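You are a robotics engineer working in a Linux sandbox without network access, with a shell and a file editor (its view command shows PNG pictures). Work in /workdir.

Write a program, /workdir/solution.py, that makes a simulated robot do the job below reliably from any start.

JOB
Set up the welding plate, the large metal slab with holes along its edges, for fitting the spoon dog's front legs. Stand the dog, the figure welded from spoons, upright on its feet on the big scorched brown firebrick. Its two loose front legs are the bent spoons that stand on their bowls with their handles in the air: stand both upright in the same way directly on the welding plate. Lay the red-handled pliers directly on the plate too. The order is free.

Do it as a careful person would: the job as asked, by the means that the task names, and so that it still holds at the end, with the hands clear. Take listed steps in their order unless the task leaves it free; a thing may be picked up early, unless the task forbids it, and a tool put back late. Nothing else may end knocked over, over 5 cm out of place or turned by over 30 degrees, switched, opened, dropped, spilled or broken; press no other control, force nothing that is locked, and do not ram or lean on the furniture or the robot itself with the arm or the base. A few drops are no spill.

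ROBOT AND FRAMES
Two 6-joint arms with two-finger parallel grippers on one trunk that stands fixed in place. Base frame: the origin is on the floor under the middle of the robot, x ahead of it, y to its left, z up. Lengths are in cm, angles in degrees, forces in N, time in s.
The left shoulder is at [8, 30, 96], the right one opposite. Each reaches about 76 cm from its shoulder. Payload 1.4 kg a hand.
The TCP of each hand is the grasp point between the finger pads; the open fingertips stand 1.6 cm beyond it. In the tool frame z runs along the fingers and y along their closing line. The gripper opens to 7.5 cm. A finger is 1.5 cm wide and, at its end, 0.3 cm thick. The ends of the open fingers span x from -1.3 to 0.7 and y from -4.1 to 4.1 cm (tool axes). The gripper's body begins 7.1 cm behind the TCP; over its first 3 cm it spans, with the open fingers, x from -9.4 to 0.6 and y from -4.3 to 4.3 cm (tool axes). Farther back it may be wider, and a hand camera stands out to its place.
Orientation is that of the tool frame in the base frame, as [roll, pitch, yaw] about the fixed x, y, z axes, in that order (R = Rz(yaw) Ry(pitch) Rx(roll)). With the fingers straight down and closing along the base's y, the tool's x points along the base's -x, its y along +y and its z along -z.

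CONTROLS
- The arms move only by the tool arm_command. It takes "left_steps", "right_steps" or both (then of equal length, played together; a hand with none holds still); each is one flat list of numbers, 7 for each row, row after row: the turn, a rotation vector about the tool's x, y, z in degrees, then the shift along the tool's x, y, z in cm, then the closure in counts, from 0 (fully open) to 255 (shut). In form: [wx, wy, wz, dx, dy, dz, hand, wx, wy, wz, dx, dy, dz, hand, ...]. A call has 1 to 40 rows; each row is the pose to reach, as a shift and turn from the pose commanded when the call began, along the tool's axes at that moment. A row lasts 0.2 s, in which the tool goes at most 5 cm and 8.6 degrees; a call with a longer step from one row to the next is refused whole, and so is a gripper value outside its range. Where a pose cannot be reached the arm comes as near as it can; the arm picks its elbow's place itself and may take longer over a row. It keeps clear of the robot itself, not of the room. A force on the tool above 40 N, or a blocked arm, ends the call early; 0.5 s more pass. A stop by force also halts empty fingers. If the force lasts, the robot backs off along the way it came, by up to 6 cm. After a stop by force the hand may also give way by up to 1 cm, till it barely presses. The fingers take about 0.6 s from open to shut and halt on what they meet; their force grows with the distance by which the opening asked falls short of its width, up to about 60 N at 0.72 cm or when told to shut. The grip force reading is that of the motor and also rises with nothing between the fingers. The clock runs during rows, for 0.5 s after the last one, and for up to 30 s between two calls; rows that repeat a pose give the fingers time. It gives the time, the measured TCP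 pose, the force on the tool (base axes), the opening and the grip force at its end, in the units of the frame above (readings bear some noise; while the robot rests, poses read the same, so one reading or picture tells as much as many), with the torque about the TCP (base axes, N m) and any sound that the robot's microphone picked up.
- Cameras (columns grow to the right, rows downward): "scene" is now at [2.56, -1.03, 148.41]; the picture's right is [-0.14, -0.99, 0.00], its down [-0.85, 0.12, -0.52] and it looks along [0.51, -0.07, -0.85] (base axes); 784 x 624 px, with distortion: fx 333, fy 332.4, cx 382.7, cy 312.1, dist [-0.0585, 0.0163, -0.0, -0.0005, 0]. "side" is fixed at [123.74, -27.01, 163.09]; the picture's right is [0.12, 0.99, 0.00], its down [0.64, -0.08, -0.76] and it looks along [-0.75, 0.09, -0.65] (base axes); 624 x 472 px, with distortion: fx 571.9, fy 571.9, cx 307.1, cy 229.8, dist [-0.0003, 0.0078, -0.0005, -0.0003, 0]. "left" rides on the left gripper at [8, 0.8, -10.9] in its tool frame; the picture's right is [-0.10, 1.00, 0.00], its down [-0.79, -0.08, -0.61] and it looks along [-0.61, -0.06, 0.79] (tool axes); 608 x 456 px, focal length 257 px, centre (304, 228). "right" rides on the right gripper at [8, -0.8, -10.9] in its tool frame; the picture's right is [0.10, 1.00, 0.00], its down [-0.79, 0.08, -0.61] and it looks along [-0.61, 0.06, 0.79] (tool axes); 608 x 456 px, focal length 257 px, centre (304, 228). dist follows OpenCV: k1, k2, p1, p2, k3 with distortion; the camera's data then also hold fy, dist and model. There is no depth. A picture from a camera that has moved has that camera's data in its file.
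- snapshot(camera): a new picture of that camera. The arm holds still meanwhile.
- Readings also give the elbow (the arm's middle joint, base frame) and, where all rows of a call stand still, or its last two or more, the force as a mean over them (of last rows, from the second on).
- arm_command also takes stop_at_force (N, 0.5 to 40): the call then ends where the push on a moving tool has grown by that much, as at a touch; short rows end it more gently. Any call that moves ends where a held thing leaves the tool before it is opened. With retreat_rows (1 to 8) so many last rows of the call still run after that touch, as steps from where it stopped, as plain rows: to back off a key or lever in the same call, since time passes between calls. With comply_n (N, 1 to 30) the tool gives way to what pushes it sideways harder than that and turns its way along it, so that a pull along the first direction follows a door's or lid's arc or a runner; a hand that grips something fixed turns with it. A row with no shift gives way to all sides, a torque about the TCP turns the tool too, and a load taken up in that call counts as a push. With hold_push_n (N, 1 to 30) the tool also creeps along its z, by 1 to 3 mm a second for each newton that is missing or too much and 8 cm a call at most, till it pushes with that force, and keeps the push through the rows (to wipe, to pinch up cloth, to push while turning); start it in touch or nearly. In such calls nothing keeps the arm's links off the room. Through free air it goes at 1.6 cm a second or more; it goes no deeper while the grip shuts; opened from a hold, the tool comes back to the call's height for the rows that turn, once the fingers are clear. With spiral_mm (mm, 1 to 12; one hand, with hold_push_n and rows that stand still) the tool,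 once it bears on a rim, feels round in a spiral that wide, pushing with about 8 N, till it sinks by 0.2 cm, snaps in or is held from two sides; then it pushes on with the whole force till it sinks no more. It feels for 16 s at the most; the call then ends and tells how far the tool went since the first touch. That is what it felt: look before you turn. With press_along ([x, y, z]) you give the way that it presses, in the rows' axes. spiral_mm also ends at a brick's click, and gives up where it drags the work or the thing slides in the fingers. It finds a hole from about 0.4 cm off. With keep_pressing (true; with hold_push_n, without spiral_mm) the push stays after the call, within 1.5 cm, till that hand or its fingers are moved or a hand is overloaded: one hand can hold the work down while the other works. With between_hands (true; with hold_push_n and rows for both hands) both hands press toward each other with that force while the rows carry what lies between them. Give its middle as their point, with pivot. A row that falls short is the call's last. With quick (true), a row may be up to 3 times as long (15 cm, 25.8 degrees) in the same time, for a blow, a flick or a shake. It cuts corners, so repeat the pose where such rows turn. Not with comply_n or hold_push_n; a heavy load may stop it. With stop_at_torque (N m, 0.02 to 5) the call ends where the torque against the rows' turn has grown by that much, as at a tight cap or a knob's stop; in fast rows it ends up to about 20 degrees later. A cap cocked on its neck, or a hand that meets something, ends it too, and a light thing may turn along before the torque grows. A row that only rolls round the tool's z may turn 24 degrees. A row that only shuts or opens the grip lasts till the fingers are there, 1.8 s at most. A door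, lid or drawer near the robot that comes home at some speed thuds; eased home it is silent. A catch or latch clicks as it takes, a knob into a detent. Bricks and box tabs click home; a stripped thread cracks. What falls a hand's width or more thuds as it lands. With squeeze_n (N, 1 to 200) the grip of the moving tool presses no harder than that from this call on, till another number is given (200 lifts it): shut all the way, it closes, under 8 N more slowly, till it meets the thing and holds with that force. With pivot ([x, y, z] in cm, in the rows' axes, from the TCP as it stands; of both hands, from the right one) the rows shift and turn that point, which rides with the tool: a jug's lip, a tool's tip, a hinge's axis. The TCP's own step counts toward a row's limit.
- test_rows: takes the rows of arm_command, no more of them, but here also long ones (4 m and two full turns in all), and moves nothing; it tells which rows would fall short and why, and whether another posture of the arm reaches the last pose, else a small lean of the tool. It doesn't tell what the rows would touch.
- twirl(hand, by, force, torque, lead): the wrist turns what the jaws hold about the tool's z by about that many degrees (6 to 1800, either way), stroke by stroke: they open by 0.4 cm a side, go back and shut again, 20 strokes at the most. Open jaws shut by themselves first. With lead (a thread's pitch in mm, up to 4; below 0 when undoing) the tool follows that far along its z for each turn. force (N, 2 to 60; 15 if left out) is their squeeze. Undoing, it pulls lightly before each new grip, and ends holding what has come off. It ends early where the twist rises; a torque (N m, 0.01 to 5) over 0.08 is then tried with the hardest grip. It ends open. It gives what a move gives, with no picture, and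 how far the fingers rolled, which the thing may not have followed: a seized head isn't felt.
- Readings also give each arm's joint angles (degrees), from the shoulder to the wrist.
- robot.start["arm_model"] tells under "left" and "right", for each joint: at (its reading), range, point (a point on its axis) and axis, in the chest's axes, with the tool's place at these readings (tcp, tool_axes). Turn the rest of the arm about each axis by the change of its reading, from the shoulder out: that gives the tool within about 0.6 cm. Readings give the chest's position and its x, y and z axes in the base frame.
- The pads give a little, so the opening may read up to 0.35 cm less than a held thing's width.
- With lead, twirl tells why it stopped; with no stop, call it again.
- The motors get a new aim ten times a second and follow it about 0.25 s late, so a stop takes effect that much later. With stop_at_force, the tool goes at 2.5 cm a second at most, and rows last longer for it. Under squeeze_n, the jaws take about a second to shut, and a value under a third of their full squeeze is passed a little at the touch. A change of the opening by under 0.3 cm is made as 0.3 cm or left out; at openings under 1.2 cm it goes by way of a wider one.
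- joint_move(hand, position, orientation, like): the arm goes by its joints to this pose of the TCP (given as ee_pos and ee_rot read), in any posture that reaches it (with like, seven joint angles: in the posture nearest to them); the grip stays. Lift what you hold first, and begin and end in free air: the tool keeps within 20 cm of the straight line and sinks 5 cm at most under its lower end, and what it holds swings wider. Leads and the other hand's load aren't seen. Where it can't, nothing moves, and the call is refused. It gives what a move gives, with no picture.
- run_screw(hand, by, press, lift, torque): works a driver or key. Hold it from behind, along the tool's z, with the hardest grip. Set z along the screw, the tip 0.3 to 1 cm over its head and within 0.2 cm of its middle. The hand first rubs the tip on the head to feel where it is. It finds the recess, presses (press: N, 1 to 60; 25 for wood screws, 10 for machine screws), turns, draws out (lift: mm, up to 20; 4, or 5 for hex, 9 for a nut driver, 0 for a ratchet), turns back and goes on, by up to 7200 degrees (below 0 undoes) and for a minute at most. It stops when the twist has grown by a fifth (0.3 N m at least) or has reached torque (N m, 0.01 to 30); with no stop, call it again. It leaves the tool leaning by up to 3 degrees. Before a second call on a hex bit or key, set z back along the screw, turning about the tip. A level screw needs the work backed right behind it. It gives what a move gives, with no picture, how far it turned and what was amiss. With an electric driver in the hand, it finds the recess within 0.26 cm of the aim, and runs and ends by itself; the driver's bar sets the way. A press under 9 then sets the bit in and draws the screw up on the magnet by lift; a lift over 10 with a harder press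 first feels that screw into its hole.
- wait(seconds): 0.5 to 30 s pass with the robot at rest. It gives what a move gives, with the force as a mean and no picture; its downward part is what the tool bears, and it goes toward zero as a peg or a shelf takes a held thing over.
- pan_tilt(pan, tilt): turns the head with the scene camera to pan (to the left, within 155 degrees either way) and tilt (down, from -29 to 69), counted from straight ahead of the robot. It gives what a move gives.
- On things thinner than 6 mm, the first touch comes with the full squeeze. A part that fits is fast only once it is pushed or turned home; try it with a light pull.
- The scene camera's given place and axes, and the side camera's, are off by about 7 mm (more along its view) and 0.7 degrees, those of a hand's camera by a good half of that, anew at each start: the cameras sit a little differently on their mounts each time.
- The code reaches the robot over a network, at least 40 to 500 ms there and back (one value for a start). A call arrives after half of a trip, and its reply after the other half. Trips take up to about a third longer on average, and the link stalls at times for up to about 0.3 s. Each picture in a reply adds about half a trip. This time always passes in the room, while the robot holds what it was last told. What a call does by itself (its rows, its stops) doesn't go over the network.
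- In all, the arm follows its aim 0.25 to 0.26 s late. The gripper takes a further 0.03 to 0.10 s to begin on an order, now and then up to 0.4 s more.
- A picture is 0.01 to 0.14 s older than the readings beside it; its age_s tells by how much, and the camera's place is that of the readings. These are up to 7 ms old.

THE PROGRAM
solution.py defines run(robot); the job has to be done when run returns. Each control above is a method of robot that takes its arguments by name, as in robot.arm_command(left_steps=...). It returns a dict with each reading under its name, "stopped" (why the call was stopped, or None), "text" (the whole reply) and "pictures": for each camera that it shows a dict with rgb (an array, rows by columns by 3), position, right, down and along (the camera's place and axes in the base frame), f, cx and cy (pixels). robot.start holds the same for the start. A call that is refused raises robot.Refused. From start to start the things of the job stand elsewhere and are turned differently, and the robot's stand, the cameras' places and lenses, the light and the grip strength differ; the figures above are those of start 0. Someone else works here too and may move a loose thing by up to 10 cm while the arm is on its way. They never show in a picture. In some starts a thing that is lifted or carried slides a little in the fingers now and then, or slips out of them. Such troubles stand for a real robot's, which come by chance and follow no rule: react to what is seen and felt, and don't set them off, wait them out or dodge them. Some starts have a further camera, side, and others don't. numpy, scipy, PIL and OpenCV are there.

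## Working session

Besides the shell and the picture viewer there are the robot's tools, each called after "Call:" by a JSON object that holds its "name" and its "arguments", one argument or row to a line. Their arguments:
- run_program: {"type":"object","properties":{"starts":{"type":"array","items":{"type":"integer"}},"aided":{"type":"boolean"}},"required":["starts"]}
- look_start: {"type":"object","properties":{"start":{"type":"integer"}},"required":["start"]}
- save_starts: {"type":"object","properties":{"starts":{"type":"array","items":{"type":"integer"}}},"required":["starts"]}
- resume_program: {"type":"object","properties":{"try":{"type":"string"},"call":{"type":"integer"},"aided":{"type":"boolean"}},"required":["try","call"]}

Start 0 reads:
time_s: 0.0
left_ee_pos: [39.44, 30.27, 88.82]
left_ee_rot: [179.6, -0.6, -180.0]
left_contact_force: [0.5, 0.4, 0.8]
left_wrist_torque: [0.02, 0.0, -0.01]
left_gripper_width: 7.49
left_gripper_force: 0.0
left_joint angles: [-0.2, 26.6, 0.0, 92.8, 61.2, 90.4, -0.3]
left_elbow: [19.79, 30.08, 119.6]
right_ee_pos: [30.55, -30.24, 88.44]
right_ee_rot: [-179.5, 0.0, 180.0]
right_contact_force: [0.2, 0.1, 0.3]
right_wrist_torque: [-0.01, 0.0, 0.01]
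right_gripper_width: 7.49
right_gripper_force: 0.0
right_joint angles: [-0.2, 7.9, 0.0, 118.4, 53.7, 90.5, -0.2]
right_elbow: [11.61, -29.99, 122.1]
chest position: [-0.01, 0.0, 96.01]
chest axes: [[1.0, 0.0, 0.0], [0.0, 1.0, 0.0], [0.0, 0.0, 1.0]]
head pan, tilt: [-8.2, 58.7]
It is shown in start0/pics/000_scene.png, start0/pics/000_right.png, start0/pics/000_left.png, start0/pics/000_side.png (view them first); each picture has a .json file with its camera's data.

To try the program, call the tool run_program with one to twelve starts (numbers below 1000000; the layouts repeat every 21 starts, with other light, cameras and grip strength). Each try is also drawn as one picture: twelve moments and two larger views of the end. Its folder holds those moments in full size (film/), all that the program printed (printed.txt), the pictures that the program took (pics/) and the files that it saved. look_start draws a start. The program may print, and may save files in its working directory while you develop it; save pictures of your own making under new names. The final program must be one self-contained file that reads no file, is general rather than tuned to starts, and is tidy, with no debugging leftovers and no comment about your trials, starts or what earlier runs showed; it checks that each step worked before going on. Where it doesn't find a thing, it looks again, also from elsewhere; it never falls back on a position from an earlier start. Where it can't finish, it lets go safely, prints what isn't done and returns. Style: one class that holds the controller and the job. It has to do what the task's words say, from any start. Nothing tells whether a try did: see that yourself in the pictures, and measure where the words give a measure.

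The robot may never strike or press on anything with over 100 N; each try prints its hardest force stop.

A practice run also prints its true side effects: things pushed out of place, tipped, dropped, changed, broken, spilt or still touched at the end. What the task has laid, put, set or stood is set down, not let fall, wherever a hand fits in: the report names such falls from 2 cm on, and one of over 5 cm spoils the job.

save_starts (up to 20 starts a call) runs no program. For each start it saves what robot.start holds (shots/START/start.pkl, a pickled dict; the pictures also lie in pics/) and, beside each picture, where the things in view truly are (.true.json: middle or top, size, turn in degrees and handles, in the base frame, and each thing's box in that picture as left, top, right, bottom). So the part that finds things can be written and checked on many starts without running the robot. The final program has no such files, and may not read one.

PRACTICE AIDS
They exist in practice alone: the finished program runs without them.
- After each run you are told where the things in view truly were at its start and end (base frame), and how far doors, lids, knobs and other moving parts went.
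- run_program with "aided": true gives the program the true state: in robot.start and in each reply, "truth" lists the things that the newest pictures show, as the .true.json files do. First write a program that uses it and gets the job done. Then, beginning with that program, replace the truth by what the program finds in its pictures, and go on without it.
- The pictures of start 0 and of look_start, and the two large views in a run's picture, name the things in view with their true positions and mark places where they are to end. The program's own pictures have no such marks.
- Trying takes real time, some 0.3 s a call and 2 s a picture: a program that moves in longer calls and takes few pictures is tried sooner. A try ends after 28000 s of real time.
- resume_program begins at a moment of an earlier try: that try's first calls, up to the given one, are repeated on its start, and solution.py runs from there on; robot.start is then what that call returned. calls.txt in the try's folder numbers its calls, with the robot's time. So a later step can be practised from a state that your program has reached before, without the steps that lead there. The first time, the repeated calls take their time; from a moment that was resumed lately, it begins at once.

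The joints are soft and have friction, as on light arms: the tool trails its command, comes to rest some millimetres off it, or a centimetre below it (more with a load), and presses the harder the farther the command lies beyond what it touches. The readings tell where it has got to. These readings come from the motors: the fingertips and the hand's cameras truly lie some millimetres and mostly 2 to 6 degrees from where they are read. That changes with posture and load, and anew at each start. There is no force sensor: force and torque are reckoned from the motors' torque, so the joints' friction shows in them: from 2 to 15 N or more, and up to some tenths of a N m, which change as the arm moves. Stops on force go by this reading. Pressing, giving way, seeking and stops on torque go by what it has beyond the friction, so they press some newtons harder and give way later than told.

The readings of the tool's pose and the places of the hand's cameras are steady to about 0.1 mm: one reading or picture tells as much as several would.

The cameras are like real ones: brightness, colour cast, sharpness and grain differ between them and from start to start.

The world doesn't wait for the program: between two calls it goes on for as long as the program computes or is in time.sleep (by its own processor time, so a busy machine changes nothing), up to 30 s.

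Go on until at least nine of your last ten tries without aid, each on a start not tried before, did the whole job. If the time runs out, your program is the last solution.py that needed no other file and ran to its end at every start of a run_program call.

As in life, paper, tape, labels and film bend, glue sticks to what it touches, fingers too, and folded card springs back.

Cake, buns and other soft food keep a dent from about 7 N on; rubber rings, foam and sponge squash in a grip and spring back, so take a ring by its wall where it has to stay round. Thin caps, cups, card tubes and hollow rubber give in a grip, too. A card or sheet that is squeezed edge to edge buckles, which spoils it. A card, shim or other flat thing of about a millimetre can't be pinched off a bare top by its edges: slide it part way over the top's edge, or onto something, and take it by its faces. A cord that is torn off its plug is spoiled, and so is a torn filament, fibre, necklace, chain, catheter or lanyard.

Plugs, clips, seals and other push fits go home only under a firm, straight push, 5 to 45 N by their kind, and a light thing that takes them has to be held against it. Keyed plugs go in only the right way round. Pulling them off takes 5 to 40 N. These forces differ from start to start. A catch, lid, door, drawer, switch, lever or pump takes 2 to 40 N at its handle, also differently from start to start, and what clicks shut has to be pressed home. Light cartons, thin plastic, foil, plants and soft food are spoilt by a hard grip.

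```bash
cd /workdir; ls -laR . | head -50; cat start0/pics/*.json; nproc; free -g; python3 -c "import cv2, scipy, numpy; print(cv2.__version__, scipy.__version__, numpy.__version__)"; pip list 2>/dev/null
```

```text
.:
total 16
drwxr-xr-x  4 agent agent 4096 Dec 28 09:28 .
drwxr-xr-x 22 root  root  4096 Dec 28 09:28 ..
drwxr-xr-x  2 agent agent 4096 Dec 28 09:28 pics
drwxr-xr-x  3 agent agent 4096 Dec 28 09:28 start0

./pics:
total 8
drwxr-xr-x 2 agent agent 4096 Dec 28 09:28 .
drwxr-xr-x 4 agent agent 4096 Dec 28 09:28 ..

./start0:
total 12
drwxr-xr-x 3 agent agent 4096 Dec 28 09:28 .
drwxr-xr-x 4 agent agent 4096 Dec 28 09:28 ..
drwxr-xr-x 2 agent agent 4096 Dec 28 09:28 pics

./start0/pics:
total 1904
drwxr-xr-x 2 agent agent   4096 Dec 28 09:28 .
drwxr-xr-x 3 agent agent   4096 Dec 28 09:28 ..
-rw-r--r-- 1 agent agent    196 Jan  1  1970 000_left.json
-rw-r--r-- 1 agent agent 460121 Jan  1  1970 000_left.png
-rw-r--r-- 1 agent agent    195 Jan  1  1970 000_right.json
-rw-r--r-- 1 agent agent 380220 Jan  1  1970 000_right.png
-rw-r--r-- 1 agent agent    271 Jan  1  1970 000_scene.json
-rw-r--r-- 1 agent agent 615745 Jan  1  1970 000_scene.png
-rw-r--r-- 1 agent agent    276 Jan  1  1970 000_side.json
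-rw-r--r-- 1 agent agent 461339 Jan  1  1970 000_side.png
{"position": [31.57, 31.02, 99.87], "right": [0.0994, 0.9951, 0.0059], "down": [0.7928, -0.0827, 0.6038], "along": [0.6013, -0.0553, -0.7971], "f": 257.1, "cx": 304.0, "cy": 228.0, "age_s": 0.047}{"position": [22.54, -30.99, 99.46], "right": [-0.0955, 0.9953, -0.008], "down": [0.7867, 0.0804, 0.612], "along": [0.6098, 0.0521, -0.7908], "f": 257.1, "cx": 304.0, "cy": 228.0, "age_s": 0.019}{"position": [2.56, -1.03, 148.41], "right": [-0.1428, -0.9898, 0.0], "down": [-0.8457, 0.122, -0.5196], "along": [0.5143, -0.0742, -0.8544], "f": 333.0, "cx": 382.7, "cy": 312.1, "fy": 332.4, "dist": [-0.0585, 0.0163, -0.0, -0.0005, 0], "model": "radial", "age_s": 0.04}{"position": [123.74, -27.01, 163.09], "right": [0.1201, 0.9928, 0.0], "down": [0.6449, -0.078, -0.7603], "along": [-0.7548, 0.0913, -0.6496], "f": 571.9, "cx": 307.1, "cy": 229.8, "fy": 571.9, "dist": [-0.0003, 0.0078, -0.0005, -0.0003, 0], "model": "radial", "age_s": 0.066}2
               total        used        free      shared  buff/cache   available
Mem:               3           0           3           0           0           3
Swap:              0           0           0
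4.12.0 1.16.1 2.3.5
```

View /workdir/start0/pics/000_scene.png

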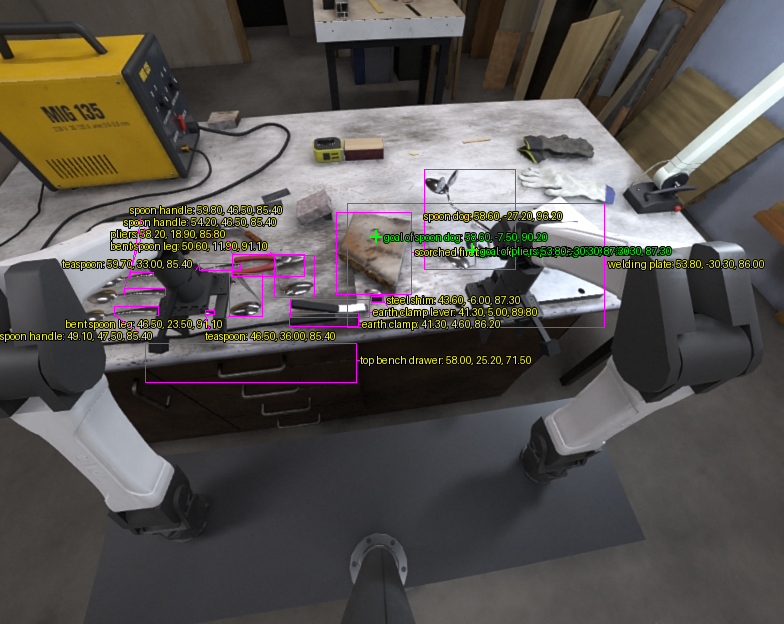

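View /workdir/start0/pics/000_side.png

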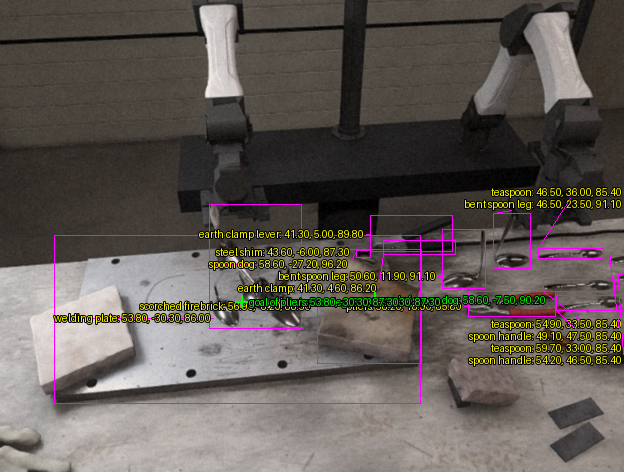

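View /workdir/start0/pics/000_left.png

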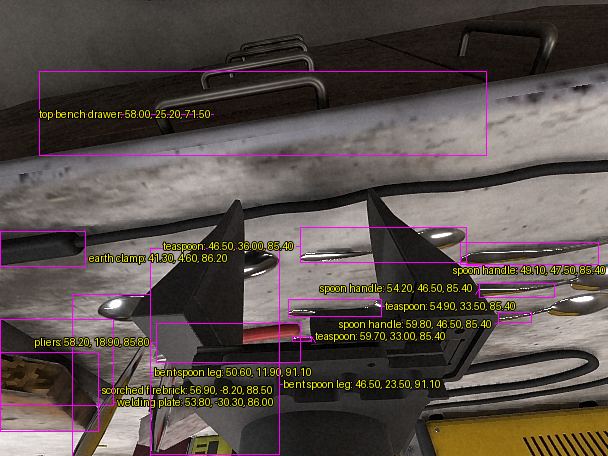

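View /workdir/start0/pics/000_right.png

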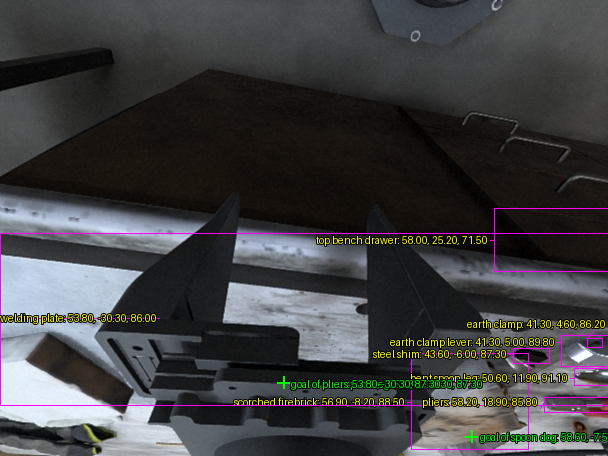

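Call:
{"name": "save_starts", "arguments": {
  "starts": [0,1,2,3,4,5,6,7,8,9,10,11,12,13,14,15,16,17,18,19]
}}

```text
shots/0: start.pkl, pics/000_scene.true.json, pics/000_right.true.json, pics/000_left.true.json, pics/000_side.true.json
shots/1: start.pkl, pics/000_scene.true.json, pics/000_right.true.json, pics/000_left.true.json, pics/000_side.true.json
shots/2: start.pkl, pics/000_scene.true.json, pics/000_right.true.json, pics/000_left.true.json, pics/000_side.true.json
shots/3: start.pkl, pics/000_scene.true.json, pics/000_right.true.json, pics/000_left.true.json, pics/000_side.true.json
shots/4: start.pkl, pics/000_scene.true.json, pics/000_right.true.json, pics/000_left.true.json, pics/000_side.true.json
shots/5: start.pkl, pics/000_scene.true.json, pics/000_right.true.json, pics/000_left.true.json, pics/000_side.true.json
shots/6: start.pkl, pics/000_scene.true.json, pics/000_right.true.json, pics/000_left.true.json, pics/000_side.true.json
shots/7: start.pkl, pics/000_scene.true.json, pics/000_right.true.json, pics/000_left.true.json, pics/000_side.true.json
shots/8: start.pkl, pics/000_scene.true.json, pics/000_right.true.json, pics/000_left.true.json, pics/000_side.true.json
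shots/9: start.pkl, pics/000_scene.true.json, pics/000_right.true.json, pics/000_left.true.json, pics/000_side.true.json
shots/10: start.pkl, pics/000_scene.true.json, pics/000_right.true.json, pics/000_left.true.json, pics/000_side.true.json
shots/11: start.pkl, pics/000_scene.true.json, pics/000_right.true.json, pics/000_left.true.json, pics/000_side.true.json
shots/12: start.pkl, pics/000_scene.true.json, pics/000_right.true.json, pics/000_left.true.json, pics/000_side.true.json
shots/13: start.pkl, pics/000_scene.true.json, pics/000_right.true.json, pics/000_left.true.json, pics/000_side.true.json
shots/14: start.pkl, pics/000_scene.true.json, pics/000_right.true.json, pics/000_left.true.json, pics/000_side.true.json
shots/15: start.pkl, pics/000_scene.true.json, pics/000_right.true.json, pics/000_left.true.json, pics/000_side.true.json
shots/16: start.pkl, pics/000_scene.true.json, pics/000_right.true.json, pics/000_left.true.json, pics/000_side.true.json
shots/17: start.pkl, pics/000_scene.true.json, pics/000_right.true.json, pics/000_left.true.json, pics/000_side.true.json
shots/18: start.pkl, pics/000_scene.true.json, pics/000_right.true.json, pics/000_left.true.json, pics/000_side.true.json
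shots/19: start.pkl, pics/000_scene.true.json, pics/000_right.true.json, pics/000_left.true.json, pics/000_side.true.json
```

```bash
cd /workdir; ls shots/0 shots/0/pics; cat shots/0/pics/000_scene.true.json; echo; python3 -c "
import pickle
d=pickle.load(open('shots/0/start.pkl','rb'))
for k,v in d.items():
    if k=='pictures':
        for c,p in v.items(): print(c,{a:(b if a!='rgb' else b.shape) for a,b in p.items()})
    else: print(k,repr(v))
"
```

```text
shots/0:
pics
start.pkl

shots/0/pics:
000_left.json
000_left.png
000_left.true.json
000_right.json
000_right.png
000_right.true.json
000_scene.json
000_scene.png
000_scene.true.json
000_side.json
000_side.png
000_side.true.json
{"time_s": 0.0, "things": [{"name": "spoon dog", "centre": [58.6, -27.2, 96.2], "size": [24.4, 10.4, 18.4], "yaw": -152.0, "tilt": 0, "foot_top_z": [87.0, 105.4], "box": [424, 169, 515, 269]}, {"name": "scorched firebrick", "centre": [56.9, -8.2, 88.5], "size": [19.2, 25.8, 3.0], "yaw": -90.0, "tilt": 0, "foot_top_z": [87.0, 89.9], "box": [336, 212, 411, 294]}, {"name": "bent spoon leg", "centre": [50.6, 11.9, 91.1], "size": [7.7, 4.1, 12.1], "yaw": 98.0, "tilt": 0, "foot_top_z": [85.0, 97.1], "box": [274, 255, 314, 297]}, {"name": "welding plate", "centre": [53.8, -30.3, 86.0], "size": [57.4, 30.9, 2.0], "yaw": -90.0, "tilt": 0, "foot_top_z": [85.0, 87.0], "box": [347, 203, 604, 327]}, {"name": "bent spoon leg", "centre": [46.5, 23.5, 91.1], "size": [7.7, 4.1, 12.1], "yaw": -89.0, "tilt": 0, "foot_top_z": [85.0, 97.1], "box": [229, 273, 262, 316]}, {"name": "pliers", "centre": [58.2, 18.9, 85.8], "size": [17.3, 4.0, 1.6], "yaw": -90.0, "tilt": 1, "foot_top_z": [84.8, 86.7], "handles": [[59.0, 22.9, 85.7]], "box": [232, 254, 304, 276]}, {"name": "teaspoon", "centre": [46.5, 36.0, 85.4],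 "size": [13.6, 2.8, 0.7], "yaw": -90.0, "tilt": 0, "foot_top_z": [85.0, 85.7], "box": [205, 310, 214, 314]}, {"name": "teaspoon", "centre": [54.9, 33.5, 85.4], "size": [13.6, 2.8, 0.7], "yaw": -93.0, "tilt": 0, "foot_top_z": [85.0, 85.7]}, {"name": "spoon handle", "centre": [49.1, 47.5, 85.4], "handles": [[49.2, 46.0, 85.4]], "moves": "turns", "axis": [-1.0, -0.02, 0.0], "pivot": [49.0, 53.8, 85.4], "now": 0.0, "shut_open": [0.0, 90.0], "box": [114, 306, 158, 315]}, {"name": "teaspoon", "centre": [59.7, 33.0, 85.4], "size": [13.6, 2.8, 0.7], "yaw": -86.0, "tilt": 0, "foot_top_z": [85.0, 85.7], "box": [199, 263, 240, 270]}, {"name": "spoon handle", "centre": [54.2, 46.5, 85.4], "handles": [[54.2, 45.0, 85.4]], "moves": "turns", "axis": [-1.0, 0.03, 0.0], "pivot": [54.4, 52.8, 85.4], "now": 0.0, "shut_open": [0.0, 90.0], "box": [124, 288, 165, 295]}, {"name": "earth clamp", "centre": [41.3, 4.6, 86.2], "size": [17.9, 1.8, 2.4], "yaw": -90.0, "tilt": 0, "foot_top_z": [85.0, 87.4], "box": [289, 313, 358, 326]}, {"name": "earth clamp lever", "centre": [41.3, 5.0, 89.8], "handles": [[41.3, 9.4, 92.2]], "moves": "turns", "axis": [-1.0, 0.0, 0.0], "pivot": [40.4, 0.4, 86.8], "now": -1.0, "shut_open": [0.0, 22.0], "box": [290, 299, 369, 317]}, {"name": "top bench drawer", "centre": [58.0, 25.2, 71.5], "handles": [[35.5, 25.3, 73.9]], "moves": "slides", "axis": [-1.0, 0.0, 0.0], "now": 0.0, "shut_open": [0.0, 38.0], "box": [145, 343, 356, 382]}, {"name": "spoon handle", "centre": [59.8, 46.5, 85.4], "handles": [[59.8, 45.0, 85.4]], "moves": "turns", "axis": [-1.0, -0.03, 0.0], "pivot": [59.6, 52.8, 85.4], "now": 0.0, "shut_open": [0.0, 90.0], "box": [130, 272, 153, 277]}, {"name": "steel shim", "centre": [43.6, -6.0, 87.3], "size": [2.7, 1.1, 0.6], "yaw": -98.0, "tilt": 0, "foot_top_z":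 [87.0, 87.6], "box": [371, 296, 383, 302]}]}
stopped None
text 'time_s: 0.0\nleft_ee_pos: [39.44, 30.27, 88.82]\nleft_ee_rot: [179.6, -0.6, -180.0]\nleft_contact_force: [0.5, 0.4, 0.8]\nleft_wrist_torque: [0.02, 0.0, -0.01]\nleft_gripper_width: 7.49\nleft_gripper_force: 0.0\nleft_joint angles: [-0.2, 26.6, 0.0, 92.8, 61.2, 90.4, -0.3]\nleft_elbow: [19.79, 30.08, 119.6]\nright_ee_pos: [30.55, -30.24, 88.44]\nright_ee_rot: [-179.5, 0.0, 180.0]\nright_contact_force: [0.2, 0.1, 0.3]\nright_wrist_torque: [-0.01, 0.0, 0.01]\nright_gripper_width: 7.49\nright_gripper_force: 0.0\nright_joint angles: [-0.2, 7.9, 0.0, 118.4, 53.7, 90.5, -0.2]\nright_elbow: [11.61, -29.99, 122.1]\nchest position: [-0.01, 0.0, 96.01]\nchest axes: [[1.0, 0.0, 0.0], [0.0, 1.0, 0.0], [0.0, 0.0, 1.0]]\nhead pan, tilt: [-8.2, 58.7]'
time_s 0.0
left_ee_pos [39.44, 30.27, 88.82]
left_ee_rot [179.6, -0.6, -180.0]
left_contact_force [0.5, 0.4, 0.8]
left_wrist_torque [0.02, 0.0, -0.01]
left_gripper_width 7.49
left_gripper_force 0.0
left_joint angles [-0.2, 26.6, 0.0, 92.8, 61.2, 90.4, -0.3]
left_elbow [19.79, 30.08, 119.6]
right_ee_pos [30.55, -30.24, 88.44]
right_ee_rot [-179.5, 0.0, 180.0]
right_contact_force [0.2, 0.1, 0.3]
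right_wrist_torque [-0.01, 0.0, 0.01]
right_gripper_width 7.49
right_gripper_force 0.0
right_joint angles [-0.2, 7.9, 0.0, 118.4, 53.7, 90.5, -0.2]
right_elbow [11.61, -29.99, 122.1]
chest position [-0.01, 0.0, 96.01]
chest axes [[1.0, 0.0, 0.0], [0.0, 1.0, 0.0], [0.0, 0.0, 1.0]]
head pan, tilt [-8.2, 58.7]
scene {'position': array([  2.56,  -1.03, 148.41]), 'right': array([-0.1428, -0.9898,  0.    ]), 'down': array([-0.8457,  0.122 , -0.5196]), 'along': array([ 0.5143, -0.0742, -0.8544]), 'f': 333.0, 'cx': 382.7, 'cy': 312.1, 'fy': 332.4, 'dist': array([-0.0585,  0.0163, -0.    , -0.0005,  0.    ]), 'model': 'radial', 'age_s': 0.04, 'rgb': (624, 784, 3)}
right {'position': array([ 22.54, -30.99,  99.46]), 'right': array([-0.0955,  0.9953, -0.008 ]), 'down': array([0.7867, 0.0804, 0.612 ]), 'along': array([ 0.6098,  0.0521, -0.7908]), 'f': 257.1, 'cx': 304.0, 'cy': 228.0, 'age_s': 0.019, 'rgb': (456, 608, 3)}
left {'position': array([31.57, 31.02, 99.87]), 'right': array([0.0994, 0.9951, 0.0059]), 'down': array([ 0.7928, -0.0827,  0.6038]), 'along': array([ 0.6013, -0.0553, -0.7971]), 'f': 257.1, 'cx': 304.0, 'cy': 228.0, 'age_s': 0.047, 'rgb': (456, 608, 3)}
side {'position': array([123.74, -27.01, 163.09]), 'right': array([0.1201, 0.9928, 0.    ]), 'down': array([ 0.6449, -0.078 , -0.7603]), 'along': array([-0.7548,  0.0913, -0.6496]), 'f': 571.9, 'cx': 307.1, 'cy': 229.8, 'fy': 571.9, 'dist': array([-0.0003,  0.0078, -0.0005, -0.0003,  0.    ]), 'model': 'radial', 'age_s': 0.066, 'rgb': (472, 624, 3)}
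arm_model {'left': {'at': [-0.23, 26.56, 0.0, 92.84, 61.19, 90.37, -0.27], 'range': [[-148.0, 173.0], [-88.0, 118.0], [0.0, 0.0], [2.0, 175.0], [-88.0, 88.0], [2.0, 178.0], [-118.0, 118.0]], 'point': [[6.0, 30.0, -4.09], [8.0, 30.01, 0.0], [8.0, 30.01, 0.0], [19.8, 30.05, 23.61], [44.09, 30.15, 16.82], [47.97, 30.17, 9.38], [43.98, 30.18, 5.89]], 'axis': [[0.0, 0.0, -1.0], [-0.0041, 1.0, 0.0], [0.0, 0.0, 0.0], [-0.0041, 1.0, 0.0], [-0.0041, 1.0, 0.0], [0.9999, 0.0041, -0.0102], [0.0102, -0.0065, 0.9999]], 'slides': [False, False, False, False, False, False, False], 'tcp': [39.45, 30.27, -7.17], 'tool_axes': [[-0.9999, 0.0007, 0.0102], [0.0007, 1.0, 0.0065], [-0.0102, 0.0065, -0.9999]]}, 'right': {'at': [-0.21, 7.9, 0.0, 118.42, 53.66, 90.48, -0.18], 'range': [[-148.0, 173.0], [-88.0, 118.0], [0.0, 0.0], [2.0, 175.0], [-88.0, 88.0], [2.0, 178.0], [-118.0, 118.0]], 'point': [[6.0, -30.0, -4.09], [8.0, -30.0, 0.0], [8.0, -30.0, 0.0], [11.63, -30.02, 26.15], [34.92, -30.1, 16.47], [38.88, -30.12, 9.07], [34.93, -30.13, 5.54]], 'axis': [[0.0, 0.0, 1.0], [0.0036, 1.0, 0.0], [0.0, 0.0, 0.0], [0.0036, 1.0, 0.0], [0.0036, 1.0, 0.0], [-1.0, 0.0036, -0.0004], [0.0004, -0.0083, -1.0]], 'slides': [False, False, False, False, False, False, False], 'tcp': [30.53, -30.24, -7.56], 'tool_axes': [[-1.0, 0.0004, -0.0004], [0.0005, 1.0, -0.0083], [0.0004, -0.0083, -1.0]]}}
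```

Call:
{"name": "save_starts", "arguments": {
  "starts": [20,21,22,23,24,25,26,27,28,29,30,31,32,33,34,35,36,37,38,39]
}}

```text
shots/20: start.pkl, pics/000_scene.true.json, pics/000_right.true.json, pics/000_left.true.json, pics/000_side.true.json
shots/21: start.pkl, pics/000_scene.true.json, pics/000_right.true.json, pics/000_left.true.json, pics/000_side.true.json
shots/22: start.pkl, pics/000_scene.true.json, pics/000_right.true.json, pics/000_left.true.json, pics/000_side.true.json
shots/23: start.pkl, pics/000_scene.true.json, pics/000_right.true.json, pics/000_left.true.json, pics/000_side.true.json
shots/24: start.pkl, pics/000_scene.true.json, pics/000_right.true.json, pics/000_left.true.json, pics/000_side.true.json
shots/25: start.pkl, pics/000_scene.true.json, pics/000_right.true.json, pics/000_left.true.json, pics/000_side.true.json
shots/26: start.pkl, pics/000_scene.true.json, pics/000_right.true.json, pics/000_left.true.json, pics/000_side.true.json
shots/27: start.pkl, pics/000_scene.true.json, pics/000_right.true.json, pics/000_left.true.json, pics/000_side.true.json
shots/28: start.pkl, pics/000_scene.true.json, pics/000_right.true.json, pics/000_left.true.json, pics/000_side.true.json
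shots/29: start.pkl, pics/000_scene.true.json, pics/000_right.true.json, pics/000_left.true.json, pics/000_side.true.json
shots/30: start.pkl, pics/000_scene.true.json, pics/000_right.true.json, pics/000_left.true.json, pics/000_side.true.json
shots/31: start.pkl, pics/000_scene.true.json, pics/000_right.true.json, pics/000_left.true.json, pics/000_side.true.json
shots/32: start.pkl, pics/000_scene.true.json, pics/000_right.true.json, pics/000_left.true.json, pics/000_side.true.json
shots/33: start.pkl, pics/000_scene.true.json, pics/000_right.true.json, pics/000_left.true.json, pics/000_side.true.json
shots/34: start.pkl, pics/000_scene.true.json, pics/000_right.true.json, pics/000_left.true.json, pics/000_side.true.json
shots/35: start.pkl, pics/000_scene.true.json, pics/000_right.true.json, pics/000_left.true.json, pics/000_side.true.json
shots/36: start.pkl, pics/000_scene.true.json, pics/000_right.true.json, pics/000_left.true.json, pics/000_side.true.json
shots/37: start.pkl, pics/000_scene.true.json, pics/000_right.true.json, pics/000_left.true.json, pics/000_side.true.json
shots/38: start.pkl, pics/000_scene.true.json, pics/000_right.true.json, pics/000_left.true.json, pics/000_side.true.json
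shots/39: start.pkl, pics/000_scene.true.json, pics/000_right.true.json, pics/000_left.true.json, pics/000_side.true.json
```

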